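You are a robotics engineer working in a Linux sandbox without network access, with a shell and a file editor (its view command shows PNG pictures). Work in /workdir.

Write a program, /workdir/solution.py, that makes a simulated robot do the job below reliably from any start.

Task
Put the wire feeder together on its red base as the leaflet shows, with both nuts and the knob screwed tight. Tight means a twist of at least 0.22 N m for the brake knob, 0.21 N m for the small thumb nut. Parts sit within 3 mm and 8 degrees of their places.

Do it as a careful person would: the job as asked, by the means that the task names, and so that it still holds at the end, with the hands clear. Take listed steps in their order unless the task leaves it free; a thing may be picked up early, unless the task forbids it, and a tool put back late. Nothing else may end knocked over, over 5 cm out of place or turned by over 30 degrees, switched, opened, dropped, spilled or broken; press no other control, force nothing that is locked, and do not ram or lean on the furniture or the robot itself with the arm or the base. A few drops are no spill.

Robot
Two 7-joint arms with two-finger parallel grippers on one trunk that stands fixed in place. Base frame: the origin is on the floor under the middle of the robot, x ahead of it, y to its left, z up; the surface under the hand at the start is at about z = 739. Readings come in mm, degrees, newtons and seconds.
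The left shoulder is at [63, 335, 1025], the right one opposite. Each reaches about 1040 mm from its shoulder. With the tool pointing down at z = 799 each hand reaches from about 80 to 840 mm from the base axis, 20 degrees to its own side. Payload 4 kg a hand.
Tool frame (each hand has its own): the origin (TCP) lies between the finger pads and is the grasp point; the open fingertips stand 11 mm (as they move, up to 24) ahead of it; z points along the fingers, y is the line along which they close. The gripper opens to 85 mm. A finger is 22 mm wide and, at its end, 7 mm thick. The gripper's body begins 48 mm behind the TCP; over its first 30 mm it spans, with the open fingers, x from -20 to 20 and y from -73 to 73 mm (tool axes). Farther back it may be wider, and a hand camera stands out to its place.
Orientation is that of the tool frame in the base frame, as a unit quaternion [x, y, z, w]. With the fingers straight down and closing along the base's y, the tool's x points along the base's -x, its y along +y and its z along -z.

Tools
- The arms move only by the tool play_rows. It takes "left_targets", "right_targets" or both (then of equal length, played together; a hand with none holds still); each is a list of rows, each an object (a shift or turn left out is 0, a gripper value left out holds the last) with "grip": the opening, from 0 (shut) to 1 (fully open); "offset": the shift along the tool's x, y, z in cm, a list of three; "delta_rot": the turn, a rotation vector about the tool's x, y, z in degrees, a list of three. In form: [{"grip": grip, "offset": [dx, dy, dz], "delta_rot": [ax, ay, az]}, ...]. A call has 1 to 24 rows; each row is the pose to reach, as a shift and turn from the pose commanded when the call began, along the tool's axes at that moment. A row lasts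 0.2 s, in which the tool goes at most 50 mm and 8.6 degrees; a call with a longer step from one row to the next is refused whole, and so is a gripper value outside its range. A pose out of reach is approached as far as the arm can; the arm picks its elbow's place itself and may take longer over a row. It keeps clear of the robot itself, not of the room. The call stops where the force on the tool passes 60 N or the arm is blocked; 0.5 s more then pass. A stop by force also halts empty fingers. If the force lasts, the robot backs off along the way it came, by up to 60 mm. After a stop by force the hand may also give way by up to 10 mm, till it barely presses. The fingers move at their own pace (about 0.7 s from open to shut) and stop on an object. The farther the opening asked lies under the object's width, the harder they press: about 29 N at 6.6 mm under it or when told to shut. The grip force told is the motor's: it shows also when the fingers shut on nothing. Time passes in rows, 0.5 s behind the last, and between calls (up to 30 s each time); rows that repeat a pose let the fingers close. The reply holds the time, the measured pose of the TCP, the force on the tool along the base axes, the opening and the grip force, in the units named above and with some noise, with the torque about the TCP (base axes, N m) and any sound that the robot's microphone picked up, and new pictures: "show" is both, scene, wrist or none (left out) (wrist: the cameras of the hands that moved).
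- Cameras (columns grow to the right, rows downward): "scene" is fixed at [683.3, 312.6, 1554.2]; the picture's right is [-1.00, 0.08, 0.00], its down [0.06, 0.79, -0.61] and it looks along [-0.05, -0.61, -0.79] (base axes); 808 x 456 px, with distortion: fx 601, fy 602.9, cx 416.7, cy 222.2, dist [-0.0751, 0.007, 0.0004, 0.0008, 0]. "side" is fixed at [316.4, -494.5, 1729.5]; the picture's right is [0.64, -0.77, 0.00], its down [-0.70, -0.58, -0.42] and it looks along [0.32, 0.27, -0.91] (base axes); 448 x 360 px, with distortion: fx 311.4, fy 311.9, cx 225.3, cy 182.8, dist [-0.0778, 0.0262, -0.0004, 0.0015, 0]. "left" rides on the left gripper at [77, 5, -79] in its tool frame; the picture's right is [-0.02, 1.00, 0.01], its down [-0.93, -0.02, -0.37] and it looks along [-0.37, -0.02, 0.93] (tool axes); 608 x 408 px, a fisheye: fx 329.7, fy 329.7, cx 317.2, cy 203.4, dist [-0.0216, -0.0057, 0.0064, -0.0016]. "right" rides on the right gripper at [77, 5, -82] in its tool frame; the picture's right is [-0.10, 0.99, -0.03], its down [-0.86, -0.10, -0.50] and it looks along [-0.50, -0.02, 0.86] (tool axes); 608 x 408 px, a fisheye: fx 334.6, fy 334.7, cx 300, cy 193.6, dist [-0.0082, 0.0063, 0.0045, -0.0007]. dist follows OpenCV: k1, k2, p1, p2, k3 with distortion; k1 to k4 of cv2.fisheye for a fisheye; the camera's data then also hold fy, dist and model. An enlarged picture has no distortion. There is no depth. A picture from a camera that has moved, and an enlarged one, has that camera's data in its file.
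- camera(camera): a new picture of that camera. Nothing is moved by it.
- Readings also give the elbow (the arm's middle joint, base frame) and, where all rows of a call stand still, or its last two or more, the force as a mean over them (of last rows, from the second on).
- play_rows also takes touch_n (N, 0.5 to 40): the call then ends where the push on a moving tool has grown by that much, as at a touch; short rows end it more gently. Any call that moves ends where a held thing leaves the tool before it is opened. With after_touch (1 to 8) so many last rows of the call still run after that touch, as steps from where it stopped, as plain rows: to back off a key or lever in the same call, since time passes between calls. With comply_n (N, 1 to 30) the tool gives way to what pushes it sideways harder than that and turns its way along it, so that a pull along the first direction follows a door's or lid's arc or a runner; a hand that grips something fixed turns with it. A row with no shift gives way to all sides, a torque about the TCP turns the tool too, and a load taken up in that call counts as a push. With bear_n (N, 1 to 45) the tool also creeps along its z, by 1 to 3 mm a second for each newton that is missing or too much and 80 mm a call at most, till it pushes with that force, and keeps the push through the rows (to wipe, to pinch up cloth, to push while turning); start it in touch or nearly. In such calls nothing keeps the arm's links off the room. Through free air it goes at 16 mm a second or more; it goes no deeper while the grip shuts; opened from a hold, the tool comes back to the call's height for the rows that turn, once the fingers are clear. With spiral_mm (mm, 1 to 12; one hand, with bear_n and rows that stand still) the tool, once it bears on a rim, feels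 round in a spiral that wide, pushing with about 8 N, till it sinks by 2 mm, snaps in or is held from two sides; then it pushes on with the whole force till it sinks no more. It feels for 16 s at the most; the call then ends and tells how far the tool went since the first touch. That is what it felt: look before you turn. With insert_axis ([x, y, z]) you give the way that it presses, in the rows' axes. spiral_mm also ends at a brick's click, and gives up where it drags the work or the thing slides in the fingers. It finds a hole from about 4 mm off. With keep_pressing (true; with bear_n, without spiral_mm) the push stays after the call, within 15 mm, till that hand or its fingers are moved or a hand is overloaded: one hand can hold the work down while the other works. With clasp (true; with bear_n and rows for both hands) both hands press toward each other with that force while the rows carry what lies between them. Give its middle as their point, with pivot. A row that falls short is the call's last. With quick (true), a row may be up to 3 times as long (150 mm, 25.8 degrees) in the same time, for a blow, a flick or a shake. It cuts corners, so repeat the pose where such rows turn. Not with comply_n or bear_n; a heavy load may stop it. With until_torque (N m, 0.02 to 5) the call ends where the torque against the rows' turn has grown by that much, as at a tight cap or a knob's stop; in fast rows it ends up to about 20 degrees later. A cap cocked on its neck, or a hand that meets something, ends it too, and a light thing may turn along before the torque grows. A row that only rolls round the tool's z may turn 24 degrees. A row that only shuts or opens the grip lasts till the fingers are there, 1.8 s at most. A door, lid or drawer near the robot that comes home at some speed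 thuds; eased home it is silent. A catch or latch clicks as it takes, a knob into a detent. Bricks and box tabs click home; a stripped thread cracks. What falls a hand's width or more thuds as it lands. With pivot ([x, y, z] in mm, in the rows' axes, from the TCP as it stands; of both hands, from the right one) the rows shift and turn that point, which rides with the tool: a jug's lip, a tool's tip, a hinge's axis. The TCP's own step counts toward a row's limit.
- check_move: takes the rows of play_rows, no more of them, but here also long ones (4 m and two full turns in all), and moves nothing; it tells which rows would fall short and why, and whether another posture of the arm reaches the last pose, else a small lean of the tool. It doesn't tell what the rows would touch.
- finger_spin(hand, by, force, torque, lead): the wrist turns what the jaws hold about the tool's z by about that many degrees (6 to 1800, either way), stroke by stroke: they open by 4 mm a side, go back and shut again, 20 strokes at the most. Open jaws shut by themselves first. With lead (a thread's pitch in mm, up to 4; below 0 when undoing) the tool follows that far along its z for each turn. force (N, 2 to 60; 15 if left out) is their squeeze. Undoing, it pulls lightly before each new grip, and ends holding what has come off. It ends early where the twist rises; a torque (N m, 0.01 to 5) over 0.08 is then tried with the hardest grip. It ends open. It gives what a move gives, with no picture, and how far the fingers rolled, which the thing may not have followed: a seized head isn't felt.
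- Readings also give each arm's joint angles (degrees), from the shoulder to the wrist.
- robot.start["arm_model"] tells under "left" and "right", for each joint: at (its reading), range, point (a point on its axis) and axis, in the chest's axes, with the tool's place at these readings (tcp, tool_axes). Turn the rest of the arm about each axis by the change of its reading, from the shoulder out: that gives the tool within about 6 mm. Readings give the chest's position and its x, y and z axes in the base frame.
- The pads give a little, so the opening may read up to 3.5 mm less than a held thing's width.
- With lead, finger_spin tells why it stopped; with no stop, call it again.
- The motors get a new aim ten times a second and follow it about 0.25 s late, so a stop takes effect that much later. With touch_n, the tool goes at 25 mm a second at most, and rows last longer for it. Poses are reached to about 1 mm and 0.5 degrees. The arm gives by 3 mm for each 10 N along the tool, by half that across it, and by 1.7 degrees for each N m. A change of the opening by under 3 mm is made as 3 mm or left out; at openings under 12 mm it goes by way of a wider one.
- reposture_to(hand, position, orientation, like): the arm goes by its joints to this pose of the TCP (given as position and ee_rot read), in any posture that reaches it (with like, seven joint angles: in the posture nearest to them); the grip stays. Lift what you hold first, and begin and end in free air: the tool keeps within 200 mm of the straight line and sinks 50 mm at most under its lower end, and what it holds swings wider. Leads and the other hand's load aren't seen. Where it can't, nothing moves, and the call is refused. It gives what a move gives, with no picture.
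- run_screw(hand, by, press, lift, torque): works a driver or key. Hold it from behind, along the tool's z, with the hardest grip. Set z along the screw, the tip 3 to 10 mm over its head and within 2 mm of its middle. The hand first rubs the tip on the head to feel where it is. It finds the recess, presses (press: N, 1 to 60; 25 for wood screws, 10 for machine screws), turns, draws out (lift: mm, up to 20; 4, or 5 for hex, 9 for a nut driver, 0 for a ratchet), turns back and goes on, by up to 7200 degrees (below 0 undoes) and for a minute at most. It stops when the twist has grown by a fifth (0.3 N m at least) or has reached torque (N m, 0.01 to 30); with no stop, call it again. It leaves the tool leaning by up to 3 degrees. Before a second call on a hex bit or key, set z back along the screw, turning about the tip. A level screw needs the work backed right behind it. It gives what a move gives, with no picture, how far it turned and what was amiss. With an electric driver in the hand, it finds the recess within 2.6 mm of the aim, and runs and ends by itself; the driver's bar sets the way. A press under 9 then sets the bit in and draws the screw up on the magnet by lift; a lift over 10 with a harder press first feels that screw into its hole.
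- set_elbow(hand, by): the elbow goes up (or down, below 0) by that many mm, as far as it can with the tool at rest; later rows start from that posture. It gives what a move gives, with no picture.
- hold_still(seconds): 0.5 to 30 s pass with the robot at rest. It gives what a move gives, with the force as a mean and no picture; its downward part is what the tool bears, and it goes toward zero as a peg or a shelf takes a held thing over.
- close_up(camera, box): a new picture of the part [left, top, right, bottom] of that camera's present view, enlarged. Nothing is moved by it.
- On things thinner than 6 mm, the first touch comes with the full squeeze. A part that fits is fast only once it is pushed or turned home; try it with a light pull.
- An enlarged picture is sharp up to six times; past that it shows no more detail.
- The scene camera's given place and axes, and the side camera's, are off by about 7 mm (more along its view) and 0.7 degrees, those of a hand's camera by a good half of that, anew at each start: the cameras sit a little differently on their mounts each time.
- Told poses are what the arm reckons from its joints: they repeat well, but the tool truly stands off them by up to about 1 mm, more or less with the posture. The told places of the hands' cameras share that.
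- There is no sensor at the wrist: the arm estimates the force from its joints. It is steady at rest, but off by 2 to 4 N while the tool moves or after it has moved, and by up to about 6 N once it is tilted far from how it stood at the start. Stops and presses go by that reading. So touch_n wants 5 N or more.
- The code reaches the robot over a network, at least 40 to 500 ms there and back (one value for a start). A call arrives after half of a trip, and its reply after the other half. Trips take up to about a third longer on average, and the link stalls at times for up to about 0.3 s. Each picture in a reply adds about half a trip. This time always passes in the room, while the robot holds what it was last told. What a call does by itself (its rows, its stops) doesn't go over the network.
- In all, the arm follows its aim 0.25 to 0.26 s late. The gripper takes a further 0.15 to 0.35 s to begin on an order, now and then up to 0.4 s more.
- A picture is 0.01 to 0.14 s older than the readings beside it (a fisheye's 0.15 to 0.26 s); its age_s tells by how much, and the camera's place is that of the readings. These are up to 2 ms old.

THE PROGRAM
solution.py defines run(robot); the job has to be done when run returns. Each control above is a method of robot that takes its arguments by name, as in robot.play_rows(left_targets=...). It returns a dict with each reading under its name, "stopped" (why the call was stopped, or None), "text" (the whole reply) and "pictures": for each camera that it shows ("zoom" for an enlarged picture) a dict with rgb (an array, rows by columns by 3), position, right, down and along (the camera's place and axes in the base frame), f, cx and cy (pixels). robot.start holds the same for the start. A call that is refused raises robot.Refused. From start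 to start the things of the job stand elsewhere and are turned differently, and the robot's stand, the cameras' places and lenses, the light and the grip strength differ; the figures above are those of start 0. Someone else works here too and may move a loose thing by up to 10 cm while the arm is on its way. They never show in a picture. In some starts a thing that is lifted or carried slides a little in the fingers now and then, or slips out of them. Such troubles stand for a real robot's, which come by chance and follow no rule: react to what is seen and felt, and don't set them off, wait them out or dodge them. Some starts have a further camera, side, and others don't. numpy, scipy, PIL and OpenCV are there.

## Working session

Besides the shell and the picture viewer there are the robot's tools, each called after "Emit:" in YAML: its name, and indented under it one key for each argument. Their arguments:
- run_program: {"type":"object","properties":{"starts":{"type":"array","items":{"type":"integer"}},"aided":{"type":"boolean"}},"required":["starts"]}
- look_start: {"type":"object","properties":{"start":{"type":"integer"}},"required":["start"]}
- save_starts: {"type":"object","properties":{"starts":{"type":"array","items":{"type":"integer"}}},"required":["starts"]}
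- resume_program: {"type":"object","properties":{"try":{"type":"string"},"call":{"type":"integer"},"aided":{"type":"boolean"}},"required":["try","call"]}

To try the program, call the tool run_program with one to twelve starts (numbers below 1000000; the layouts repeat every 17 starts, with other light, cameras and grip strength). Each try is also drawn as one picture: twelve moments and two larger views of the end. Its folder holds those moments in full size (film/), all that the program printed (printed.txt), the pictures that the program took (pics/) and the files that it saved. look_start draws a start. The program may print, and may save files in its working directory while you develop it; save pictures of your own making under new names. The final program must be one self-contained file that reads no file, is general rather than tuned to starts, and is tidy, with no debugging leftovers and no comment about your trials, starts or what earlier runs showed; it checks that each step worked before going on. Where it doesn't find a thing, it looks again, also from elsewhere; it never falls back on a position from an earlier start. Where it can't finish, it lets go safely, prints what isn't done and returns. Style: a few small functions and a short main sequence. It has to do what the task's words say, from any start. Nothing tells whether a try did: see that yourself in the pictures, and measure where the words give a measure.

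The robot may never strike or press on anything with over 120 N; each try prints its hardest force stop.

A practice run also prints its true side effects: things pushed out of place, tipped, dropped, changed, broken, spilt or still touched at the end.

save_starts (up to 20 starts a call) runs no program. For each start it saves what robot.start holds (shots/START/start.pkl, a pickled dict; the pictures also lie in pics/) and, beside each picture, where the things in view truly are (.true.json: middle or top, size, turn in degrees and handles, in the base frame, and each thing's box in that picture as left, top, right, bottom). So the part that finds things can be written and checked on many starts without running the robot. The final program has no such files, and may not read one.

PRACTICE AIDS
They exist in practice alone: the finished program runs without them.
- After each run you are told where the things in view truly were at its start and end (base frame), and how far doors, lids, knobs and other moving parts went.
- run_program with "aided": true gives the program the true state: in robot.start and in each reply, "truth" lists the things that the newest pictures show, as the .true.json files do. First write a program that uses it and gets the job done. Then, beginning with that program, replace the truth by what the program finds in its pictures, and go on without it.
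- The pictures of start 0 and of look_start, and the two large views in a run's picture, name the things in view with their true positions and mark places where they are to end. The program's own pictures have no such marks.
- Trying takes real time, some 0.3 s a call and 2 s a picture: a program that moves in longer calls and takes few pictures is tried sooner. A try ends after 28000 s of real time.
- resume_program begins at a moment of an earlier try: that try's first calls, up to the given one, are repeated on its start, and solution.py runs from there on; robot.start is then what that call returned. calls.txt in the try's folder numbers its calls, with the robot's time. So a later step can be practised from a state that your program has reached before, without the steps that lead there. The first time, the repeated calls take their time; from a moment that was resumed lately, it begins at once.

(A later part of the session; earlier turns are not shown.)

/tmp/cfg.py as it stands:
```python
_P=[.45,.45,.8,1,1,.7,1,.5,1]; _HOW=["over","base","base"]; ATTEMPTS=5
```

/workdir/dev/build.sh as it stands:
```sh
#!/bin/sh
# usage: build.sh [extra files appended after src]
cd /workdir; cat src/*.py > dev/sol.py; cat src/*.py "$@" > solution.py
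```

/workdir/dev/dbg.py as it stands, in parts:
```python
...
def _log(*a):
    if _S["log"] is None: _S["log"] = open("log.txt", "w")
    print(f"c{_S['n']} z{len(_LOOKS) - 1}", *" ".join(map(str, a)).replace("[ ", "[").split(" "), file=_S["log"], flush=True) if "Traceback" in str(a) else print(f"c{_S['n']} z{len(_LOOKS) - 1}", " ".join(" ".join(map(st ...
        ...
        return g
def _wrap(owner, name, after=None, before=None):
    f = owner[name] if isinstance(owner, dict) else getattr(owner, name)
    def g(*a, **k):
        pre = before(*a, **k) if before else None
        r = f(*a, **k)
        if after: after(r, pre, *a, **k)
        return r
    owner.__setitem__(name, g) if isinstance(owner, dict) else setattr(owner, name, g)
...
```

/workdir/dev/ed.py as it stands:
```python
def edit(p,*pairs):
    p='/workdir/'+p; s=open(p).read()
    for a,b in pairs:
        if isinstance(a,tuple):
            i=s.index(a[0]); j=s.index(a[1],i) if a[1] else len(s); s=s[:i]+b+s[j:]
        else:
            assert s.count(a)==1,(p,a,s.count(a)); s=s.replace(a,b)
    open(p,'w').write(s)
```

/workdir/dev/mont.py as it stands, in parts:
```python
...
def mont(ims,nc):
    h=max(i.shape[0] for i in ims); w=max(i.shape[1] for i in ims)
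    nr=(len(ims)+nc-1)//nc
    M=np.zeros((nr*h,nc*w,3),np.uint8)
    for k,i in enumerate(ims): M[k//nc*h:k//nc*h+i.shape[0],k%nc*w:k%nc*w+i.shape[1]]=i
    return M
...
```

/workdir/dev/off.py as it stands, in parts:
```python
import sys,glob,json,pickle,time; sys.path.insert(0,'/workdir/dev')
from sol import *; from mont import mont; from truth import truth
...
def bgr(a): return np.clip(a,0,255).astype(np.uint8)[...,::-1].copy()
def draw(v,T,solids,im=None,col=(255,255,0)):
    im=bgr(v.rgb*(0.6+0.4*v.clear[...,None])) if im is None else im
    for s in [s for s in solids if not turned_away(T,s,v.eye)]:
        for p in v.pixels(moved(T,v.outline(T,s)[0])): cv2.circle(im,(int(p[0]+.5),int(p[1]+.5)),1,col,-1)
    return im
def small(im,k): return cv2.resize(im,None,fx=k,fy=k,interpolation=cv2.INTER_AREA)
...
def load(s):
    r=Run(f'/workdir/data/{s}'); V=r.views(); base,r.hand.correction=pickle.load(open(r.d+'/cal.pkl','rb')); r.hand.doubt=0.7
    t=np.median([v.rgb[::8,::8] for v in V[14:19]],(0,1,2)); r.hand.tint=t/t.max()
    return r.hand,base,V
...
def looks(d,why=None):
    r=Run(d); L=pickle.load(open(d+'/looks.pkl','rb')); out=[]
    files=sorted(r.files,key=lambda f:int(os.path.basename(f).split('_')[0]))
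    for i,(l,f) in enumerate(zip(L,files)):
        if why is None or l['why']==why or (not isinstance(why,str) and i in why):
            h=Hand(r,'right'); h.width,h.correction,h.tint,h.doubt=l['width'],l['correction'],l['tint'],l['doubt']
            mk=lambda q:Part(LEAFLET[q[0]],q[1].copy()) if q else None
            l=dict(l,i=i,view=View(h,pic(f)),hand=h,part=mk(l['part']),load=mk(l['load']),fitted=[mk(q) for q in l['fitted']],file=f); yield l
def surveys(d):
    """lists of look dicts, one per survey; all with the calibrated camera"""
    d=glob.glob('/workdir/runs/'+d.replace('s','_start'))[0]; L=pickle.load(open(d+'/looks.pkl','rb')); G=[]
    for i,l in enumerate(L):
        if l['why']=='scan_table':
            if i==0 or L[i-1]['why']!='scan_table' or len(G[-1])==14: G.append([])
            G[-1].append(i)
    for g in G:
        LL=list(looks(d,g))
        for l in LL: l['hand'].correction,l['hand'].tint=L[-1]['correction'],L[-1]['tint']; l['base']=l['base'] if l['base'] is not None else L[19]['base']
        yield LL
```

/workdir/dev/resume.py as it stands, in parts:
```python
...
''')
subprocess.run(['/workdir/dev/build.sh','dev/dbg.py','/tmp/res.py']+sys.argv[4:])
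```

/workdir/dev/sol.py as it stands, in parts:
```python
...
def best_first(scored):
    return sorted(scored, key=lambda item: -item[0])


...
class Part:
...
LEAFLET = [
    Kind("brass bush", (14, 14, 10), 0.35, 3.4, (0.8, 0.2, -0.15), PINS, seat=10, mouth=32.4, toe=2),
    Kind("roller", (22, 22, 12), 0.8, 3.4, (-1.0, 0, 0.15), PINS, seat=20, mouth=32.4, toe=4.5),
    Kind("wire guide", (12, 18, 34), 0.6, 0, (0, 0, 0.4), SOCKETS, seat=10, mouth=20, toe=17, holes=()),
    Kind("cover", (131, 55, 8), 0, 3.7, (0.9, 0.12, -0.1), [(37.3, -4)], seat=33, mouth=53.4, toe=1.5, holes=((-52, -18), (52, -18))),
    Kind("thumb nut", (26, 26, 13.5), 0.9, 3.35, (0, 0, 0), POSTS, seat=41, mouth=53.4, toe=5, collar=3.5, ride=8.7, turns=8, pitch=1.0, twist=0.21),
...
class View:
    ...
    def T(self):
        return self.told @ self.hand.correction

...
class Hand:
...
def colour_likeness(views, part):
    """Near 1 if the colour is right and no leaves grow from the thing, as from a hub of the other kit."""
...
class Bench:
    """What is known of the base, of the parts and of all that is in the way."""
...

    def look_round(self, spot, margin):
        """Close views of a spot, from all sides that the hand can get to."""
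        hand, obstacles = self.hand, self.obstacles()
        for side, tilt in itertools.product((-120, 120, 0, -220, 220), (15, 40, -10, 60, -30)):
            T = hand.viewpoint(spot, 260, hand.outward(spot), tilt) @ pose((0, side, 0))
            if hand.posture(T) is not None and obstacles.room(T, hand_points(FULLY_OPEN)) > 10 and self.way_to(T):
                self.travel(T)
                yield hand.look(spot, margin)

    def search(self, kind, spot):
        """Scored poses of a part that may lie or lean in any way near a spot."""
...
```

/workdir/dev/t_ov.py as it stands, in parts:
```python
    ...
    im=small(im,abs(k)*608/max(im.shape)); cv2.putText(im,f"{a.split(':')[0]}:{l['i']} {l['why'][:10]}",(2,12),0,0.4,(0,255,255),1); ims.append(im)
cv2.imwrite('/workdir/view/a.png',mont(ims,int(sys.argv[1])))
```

```bash
cd /workdir && python3 - <<'EOF'
import sys; sys.path.insert(0,'/workdir/dev')
from ed import edit
edit('dev/dbg.py',('''        pre = before(*a, **k) if before else None
        r = f(*a, **k)
        if after: after(r, pre, *a, **k)
''','''        pre = _safe(before, *a); r = f(*a, **k)
        try:
            if after: after(r, pre, *a)
        except Exception as e: _log("hook error", name, repr(e))
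'''),('def _wrap(','''def _safe(f, *a):
    try: return f and f(*a)
    except Exception as e: _log("hook error", repr(e))
def _wrap('''))
EOF
cat >> dev/off.py <<'EOF'
def state(d,call):
    """the bench as saved last before this call"""
    f=max((f for f in glob.glob(d+'/state*.pkl') if int(f.split('state')[-1][:-4])<=call),key=lambda f:int(f.split('state')[-1][:-4])); S=pickle.load(open(f,'rb'))
    h=Hand.__new__(Hand); h.__dict__.update(S.pop('hand')); b=Bench(h); b.__dict__.update(S); b.loose,b.fitted=([Part(LEAFLET[i],T) for i,T in L] for L in (b.loose,b.fitted)); return b
EOF
cat > dev/t_search.py <<'EOF'
# t_search.py 032s26:first,first.. (zoom index of a search's first view; 'all') -> scores, overlays
import sys; sys.path.insert(0,'/workdir/dev')
from off import *
ims=[]
for a in sys.argv[1:]:
    r,ix=a.split(':'); d='/workdir/runs/'+r.replace('s','_start'); L=pickle.load(open(d+'/looks.pkl','rb'))
    G=[[i for i,_ in g] for k,g in itertools.groupby(enumerate(L),key=lambda x:x[1]['why']=='look_round' and tuple(x[1]['spot'])) if k]
    for g in G:
        if ix!='all' and not set(g)&set(map(int,ix.split(','))): continue
        LL=list(looks(d,g)); V=[l['view'] for l in LL]; b=state(d,LL[0]['call']); b.look_round=lambda *a:iter(V); k=LEAFLET[LL[0]['hunt']]; t=time.time()
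        R=best_first(b.search(k,LL[0]['spot']-(0,0,20)))
        print(r,g[0],k.name,len(V),f'{time.time()-t:.0f}s',*(f'{m:.2f} c{colour_likeness(V,p):.2f} {p.T[:3,3].round()} up{p.bottom-b.table:.1f} z{p.T[2,2]:.2f} |' for m,p in R[:1]),flush=True)
        for v in V[:4:3]:
            im=draw(v,R[0][1].T,[s for s,_ in k.outlines]) if R else bgr(v.rgb); ims.append(small(im,300/max(im.shape)))
cv2.imwrite('/workdir/view/a.png',mont(ims,4))
EOF
dev/build.sh dev/dbg.py dev/mess.py /tmp/cfg.py; python3 dev/t_search.py 032s25:192,276,360,266,400 032s26:336,364,393,328,266
```

```text
032s25 189 cover 4 8s 0.96 c0.96 [ 604. -297.  749.] up2.1 z0.98 |
032s25 263 thumb nut 4 7s 0.59 c0.00 [563.  -1. 749.] up-2.1 z-0.24 |
032s25 275 thumb nut 2 4s 0.51 c0.99 [618. -28. 751.] up3.6 z-0.94 |
032s25 359 thumb nut 2 3s 0.66 c0.00 [553. -26. 749.] up-1.9 z0.33 |
032s25 397 thumb nut 4 7s 0.65 c0.00 [568.  -0. 747.] up-3.1 z-0.14 |
032s26 263 cover 4 7s 0.99 c0.97 [ 691. -151.  744.] up-0.1 z0.98 |
032s26 325 thumb nut 4 9s 0.60 c0.00 [761. 190. 749.] up4.6 z0.93 |
032s26 333 thumb nut 4 6s 1.01 c0.99 [ 589. -203.  780.] up40.1 z0.99 |
032s26 363 spool 2 3s 0.82 c0.00 [ 517. -341.  759.] up-0.6 z0.02 |
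032s26 390 brake knob 4 5s 1.00 c1.00 [527. -81. 750.] up-0.9 z0.01 |
```

Emit:
run_program:
  starts: [42,46,30,31]
  aided: true

```text
start 42: the program ran to its end; ended at 3796 s after 1812 calls; force stops 0; side effects: none; picture: runs/035_start42/film.png
truly, at the start (base frame, mm): feeder base middle [553.0, -213.0, 772.0], turned -94.0 degrees; cork brake ring middle [560.0, -13.0, 741.0], turned -86.0 degrees; feed spool middle [451.0, -279.0, 751.0], turned -155.0 degrees; wide pressure ring middle [661.0, -210.0, 741.0], turned -18.0 degrees; brass bush middle [725.0, -205.0, 741.0], turned -96.0 degrees; grooved roller middle [719.0, -133.0, 742.0], turned -95.0 degrees; brass bush middle [750.0, -321.0, 741.0], turned -106.0 degrees; grooved roller middle [353.0, -519.0, 742.0], turned 114.0 degrees; brass bush middle [447.0, -507.0, 741.0], turned 89.0 degrees; grooved roller middle [378.0, 142.0, 742.0], turned 30.0 degrees; brass bush middle [736.0, -103.0, 741.0], turned -163.0 degrees; grooved roller middle [423.0, -380.0, 742.0], turned -24.0 degrees; brass bush middle [509.0, -532.0, 741.0], turned -46.0 degrees; grooved roller middle [664.0, 12.0, 742.0], turned 70.0 degrees; wire guide middle [698.0, -83.0, 753.0], turned -108.0 degrees; wire guide middle [687.0, -329.0, 753.0], turned -4.0 degrees
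truly, at the end (base frame, mm): feeder base middle [552.0, -213.0, 772.0], turned -94.0 degrees; cork brake ring middle [560.0, -13.0, 741.0], turned -86.0 degrees; feed spool middle [451.0, -279.0, 751.0], turned -155.0 degrees; wide pressure ring middle [661.0, -210.0, 741.0], turned -18.0 degrees; brass bush middle [561.0, -251.0, 751.0], turned -112.0 degrees; grooved roller middle [537.0, -269.0, 762.0], turned -6.0 degrees; grooved roller middle [564.0, -211.0, 762.0], turned 86.0 degrees; brass bush middle [564.0, -211.0, 751.0], turned 45.0 degrees; grooved roller middle [562.0, -251.0, 762.0], turned -107.0 degrees; brass bush middle [558.0, -291.0, 751.0], turned 111.0 degrees; grooved roller middle [540.0, -230.0, 762.0], turned -6.0 degrees; brass bush middle [539.0, -229.0, 751.0], turned 69.0 degrees; grooved roller middle [559.0, -291.0, 762.0], turned 19.0 degrees; wire guide middle [545.0, -334.0, 763.0], turned -94.0 degrees; wire guide middle [556.0, -166.0, 763.0], turned 86.0 degrees; roller cover middle [545.0, -250.0, 773.0], turned -94.0 degrees
Setback: mess.
Setback: mess.
Setback: mess.
Setback: mess.
Setback: mess.
Setback: the cover is not where it was seen.
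Setback: mess.
Setback: the thumb nut is not where it was seen.
Setback: mess.
Setback: no thumb nut is in sight.
Setback: the hand cannot get at the thumb nut.
Setback: the thumb nut is not in the fingers.
Setback: no thumb nut is in sight.
Giving up: the thumb nut could not be fitted.
Not done: thumb nut, cork ring, spool, pressure ring, brake knob
fitted 14 calls 1811 time 3795.5

start 46: the program ran to its end; ended at 2808 s after 1404 calls; force stops 0; side effects: none; picture: runs/035_start46/film.png
truly, at the start (base frame, mm): feeder base middle [621.0, -288.0, 779.0], turned -107.0 degrees; cork brake ring middle [514.0, -336.0, 749.0], turned -32.0 degrees; feed spool middle [756.0, -158.0, 759.0], turned -20.0 degrees; wide pressure ring middle [527.0, -87.0, 749.0], turned 65.0 degrees; brass bush middle [476.0, -474.0, 749.0], turned 149.0 degrees; grooved roller middle [695.0, -564.0, 750.0], turned -90.0 degrees; brass bush middle [792.0, -631.0, 749.0], turned -127.0 degrees; grooved roller middle [670.0, -660.0, 750.0], turned 156.0 degrees; brass bush middle [716.0, -256.0, 749.0], turned 94.0 degrees; grooved roller middle [473.0, -378.0, 750.0], turned -118.0 degrees; brass bush middle [738.0, -13.0, 749.0], turned -6.0 degrees; grooved roller middle [652.0, -10.0, 750.0], turned 84.0 degrees; brass bush middle [452.0, -321.0, 749.0], turned -121.0 degrees; grooved roller middle [565.0, -622.0, 750.0], turned 96.0 degrees; wire guide middle [847.0, -142.0, 760.0], turned -88.0 degrees; wire guide middle [728.0, -347.0, 760.0], turned 157.0 degrees
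truly, at the end (base frame, mm): feeder base middle [625.0, -289.0, 779.0], turned -108.0 degrees; cork brake ring middle [514.0, -336.0, 749.0], turned -32.0 degrees; feed spool middle [756.0, -158.0, 759.0], turned -20.0 degrees; wide pressure ring middle [527.0, -87.0, 749.0], turned 65.0 degrees; brass bush middle [610.0, -301.0, 759.0], turned -53.0 degrees; grooved roller middle [610.0, -301.0, 769.0], turned -75.0 degrees; brass bush middle [612.0, -362.0, 759.0], turned -140.0 degrees; grooved roller middle [624.0, -326.0, 769.0], turned -158.0 degrees; brass bush middle [624.0, -326.0, 759.0], turned 58.0 degrees; grooved roller middle [636.0, -290.0, 769.0], turned 163.0 degrees; brass bush middle [597.0, -337.0, 759.0], turned 2.0 degrees; grooved roller middle [613.0, -362.0, 769.0], turned 19.0 degrees; brass bush middle [636.0, -290.0, 759.0], turned -124.0 degrees; grooved roller middle [598.0, -337.0, 769.0], turned 172.0 degrees; wire guide middle [589.0, -398.0, 770.0], turned 72.0 degrees; wire guide middle [639.0, -247.0, 770.0], turned -108.0 degrees
Setback: mess.
Setback: mess.
Setback: mess.
Setback: mess.
Setback: the roller is not in the fingers.
Setback: mess.
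Setback: the roller is not in the fingers.
Setback: mess.
Setback: mess.
Setback: mess.
Setback: mess.
Setback: the hand cannot get at the cover.
Setback: the cover is not in the fingers.
Setback: the hand cannot get at the cover.
Setback: the hand cannot get at the cover.
Giving up: the cover could not be fitted.
Not done: cover, thumb nut, thumb nut, cork ring, spool, pressure ring, brake knob
fitted 12 calls 1402 time 2807.7

start 30: the program ran to its end; ended at 1099 s after 478 calls; force stops 0; side effects: none; picture: runs/035_start30/film.png
truly, at the start (base frame, mm): feeder base middle [649.0, -310.0, 772.0], turned -90.0 degrees; cork brake ring middle [778.0, -357.0, 738.0], turned -106.0 degrees; feed spool middle [960.0, -97.0, 750.0], turned 124.0 degrees; wide pressure ring middle [854.0, -673.0, 738.0], turned 126.0 degrees; brass bush middle [480.0, -493.0, 739.0], turned -15.0 degrees; grooved roller middle [624.0, -563.0, 740.0], turned -124.0 degrees; brass bush middle [763.0, -123.0, 739.0], turned 63.0 degrees; grooved roller middle [623.0, -498.0, 740.0], turned -109.0 degrees; brass bush middle [731.0, -513.0, 739.0], turned -147.0 degrees; grooved roller middle [851.0, -93.0, 740.0], turned -100.0 degrees; brass bush middle [560.0, -506.0, 739.0], turned 2.0 degrees; grooved roller middle [754.0, -305.0, 740.0], turned -18.0 degrees; brass bush middle [625.0, -680.0, 739.0], turned 108.0 degrees; grooved roller middle [556.0, -471.0, 740.0], turned -101.0 degrees; wire guide middle [726.0, -460.0, 752.0], turned -9.0 degrees; wire guide middle [501.0, -158.0, 752.0], turned -44.0 degrees
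truly, at the end (base frame, mm): feeder base middle [648.0, -310.0, 772.0], turned -91.0 degrees; cork brake ring middle [778.0, -357.0, 738.0], turned -106.0 degrees; feed spool middle [960.0, -97.0, 750.0], turned 124.0 degrees; wide pressure ring middle [854.0, -673.0, 738.0], turned 126.0 degrees; brass bush middle [661.0, -308.0, 750.0], turned 6.0 degrees; grooved roller middle [624.0, -563.0, 740.0], turned -124.0 degrees; brass bush middle [763.0, -123.0, 739.0], turned 63.0 degrees; grooved roller middle [623.0, -498.0, 740.0], turned -109.0 degrees; brass bush middle [652.0, -289.0, 750.0], turned -61.0 degrees; grooved roller middle [851.0, -93.0, 740.0], turned -100.0 degrees; brass bush middle [636.0, -329.0, 750.0], turned -90.0 degrees; grooved roller middle [754.0, -305.0, 740.0], turned -18.0 degrees; brass bush middle [660.0, -350.0, 750.0], turned 67.0 degrees; grooved roller middle [556.0, -471.0, 740.0], turned -101.0 degrees; wire guide middle [726.0, -460.0, 752.0], turned -9.0 degrees; wire guide middle [501.0, -158.0, 752.0], turned -44.0 degrees
Setback: mess.
Setback: mess.
Setback: the hand cannot get at the brass bush.
Setback: the hand cannot get at the brass bush.
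Setback: the hand cannot get at the brass bush.
Setback: the hand cannot get at the brass bush.
Giving up: the brass bush could not be fitted.
Not done: brass bush, brass bush, roller, roller, roller, roller, roller, wire guide, wire guide, cover, thumb nut, thumb nut, cork ring, spool, pressure ring, brake knob
fitted 3 calls 478 time 1098.6

start 31: the program ran to its end; ended at 3502 s after 1505 calls; force stops 0; side effects: pressed on wallx- with the arm or base; picture: runs/035_start31/film.png
truly, at the start (base frame, mm): feeder base middle [622.0, -200.0, 774.0], turned -92.0 degrees; cork brake ring middle [792.0, -69.0, 742.0], turned -101.0 degrees; feed spool middle [761.0, 22.0, 752.0], turned 112.0 degrees; wide pressure ring middle [535.0, -269.0, 742.0], turned -52.0 degrees; brass bush middle [585.0, -369.0, 742.0], turned 124.0 degrees; grooved roller middle [867.0, 93.0, 743.0], turned -135.0 degrees; brass bush middle [418.0, -378.0, 742.0], turned -125.0 degrees; grooved roller middle [644.0, -426.0, 743.0], turned 44.0 degrees; brass bush middle [640.0, -469.0, 742.0], turned -134.0 degrees; grooved roller middle [559.0, 86.0, 743.0], turned -121.0 degrees; brass bush middle [456.0, -362.0, 742.0], turned -59.0 degrees; grooved roller middle [505.0, -81.0, 743.0], turned -22.0 degrees; brass bush middle [436.0, 22.0, 742.0], turned 51.0 degrees; grooved roller middle [881.0, -475.0, 743.0], turned 136.0 degrees; wire guide middle [516.0, 12.0, 755.0], turned 112.0 degrees; wire guide middle [737.0, -391.0, 755.0], turned -9.0 degrees
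truly, at the end (base frame, mm): feeder base middle [622.0, -200.0, 774.0], turned -92.0 degrees; cork brake ring middle [792.0, -69.0, 742.0], turned -101.0 degrees; feed spool middle [761.0, 22.0, 752.0], turned 112.0 degrees; wide pressure ring middle [535.0, -269.0, 742.0], turned -52.0 degrees; brass bush middle [500.0, -348.0, 742.0], turned -81.0 degrees; grooved roller middle [632.0, -281.0, 764.0], turned 123.0 degrees; brass bush middle [634.0, -197.0, 752.0], turned -102.0 degrees; grooved roller middle [633.0, -239.0, 764.0], turned 120.0 degrees; brass bush middle [608.0, -259.0, 752.0], turned -44.0 degrees; grooved roller middle [609.0, -218.0, 754.0], turned -119.0 degrees; brass bush middle [632.0, -281.0, 752.0], turned 144.0 degrees; grooved roller middle [633.0, -198.0, 764.0], turned -11.0 degrees; brass bush middle [632.0, -239.0, 752.0], turned 18.0 degrees; wire guide middle [624.0, -151.0, 765.0], turned 88.0 degrees; wire guide middle [618.0, -326.0, 765.0], turned 88.0 degrees; roller cover middle [616.0, -238.0, 775.0], turned -92.0 degrees
Setback: mess.
Setback: mess.
Setback: mess.
Setback: the fingers met something over the brass bush.
Setback: mess.
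Setback: mess.
Setback: the hand cannot get at the roller.
Setback: the hand cannot get at the roller.
Setback: mess.
Setback: mess.
Setback: mess.
Setback: mess.
Setback: the arm was stopped: stopped (right hand): the arm was blocked (upper arm on something outside); the commanded pose is now the measured one.
Setback: the arm was stopped: stopped (right hand): the arm was blocked (upper arm on something outside); the commanded pose is now the measured one.
Setback: the thumb nut is not in the fingers.
Setback: the thumb nut is not where it was seen.
Giving up: the thumb nut could not be fitted.
Not done: thumb nut, thumb nut, cork ring, spool, pressure ring, brake knob
fitted 13 calls 1502 time 3501.8
```

```bash
cd /workdir && wc -l src/*.py
```

```text
   94 src/10_geometry.py
  108 src/20_kit.py
  175 src/30_view.py
  160 src/40_hand.py
   73 src/50_base.py
   74 src/60_room.py
   81 src/70_parts.py
  200 src/80_bench.py
  158 src/90_planning.py
  174 src/92_handling.py
   57 src/99_main.py
 1354 total
```

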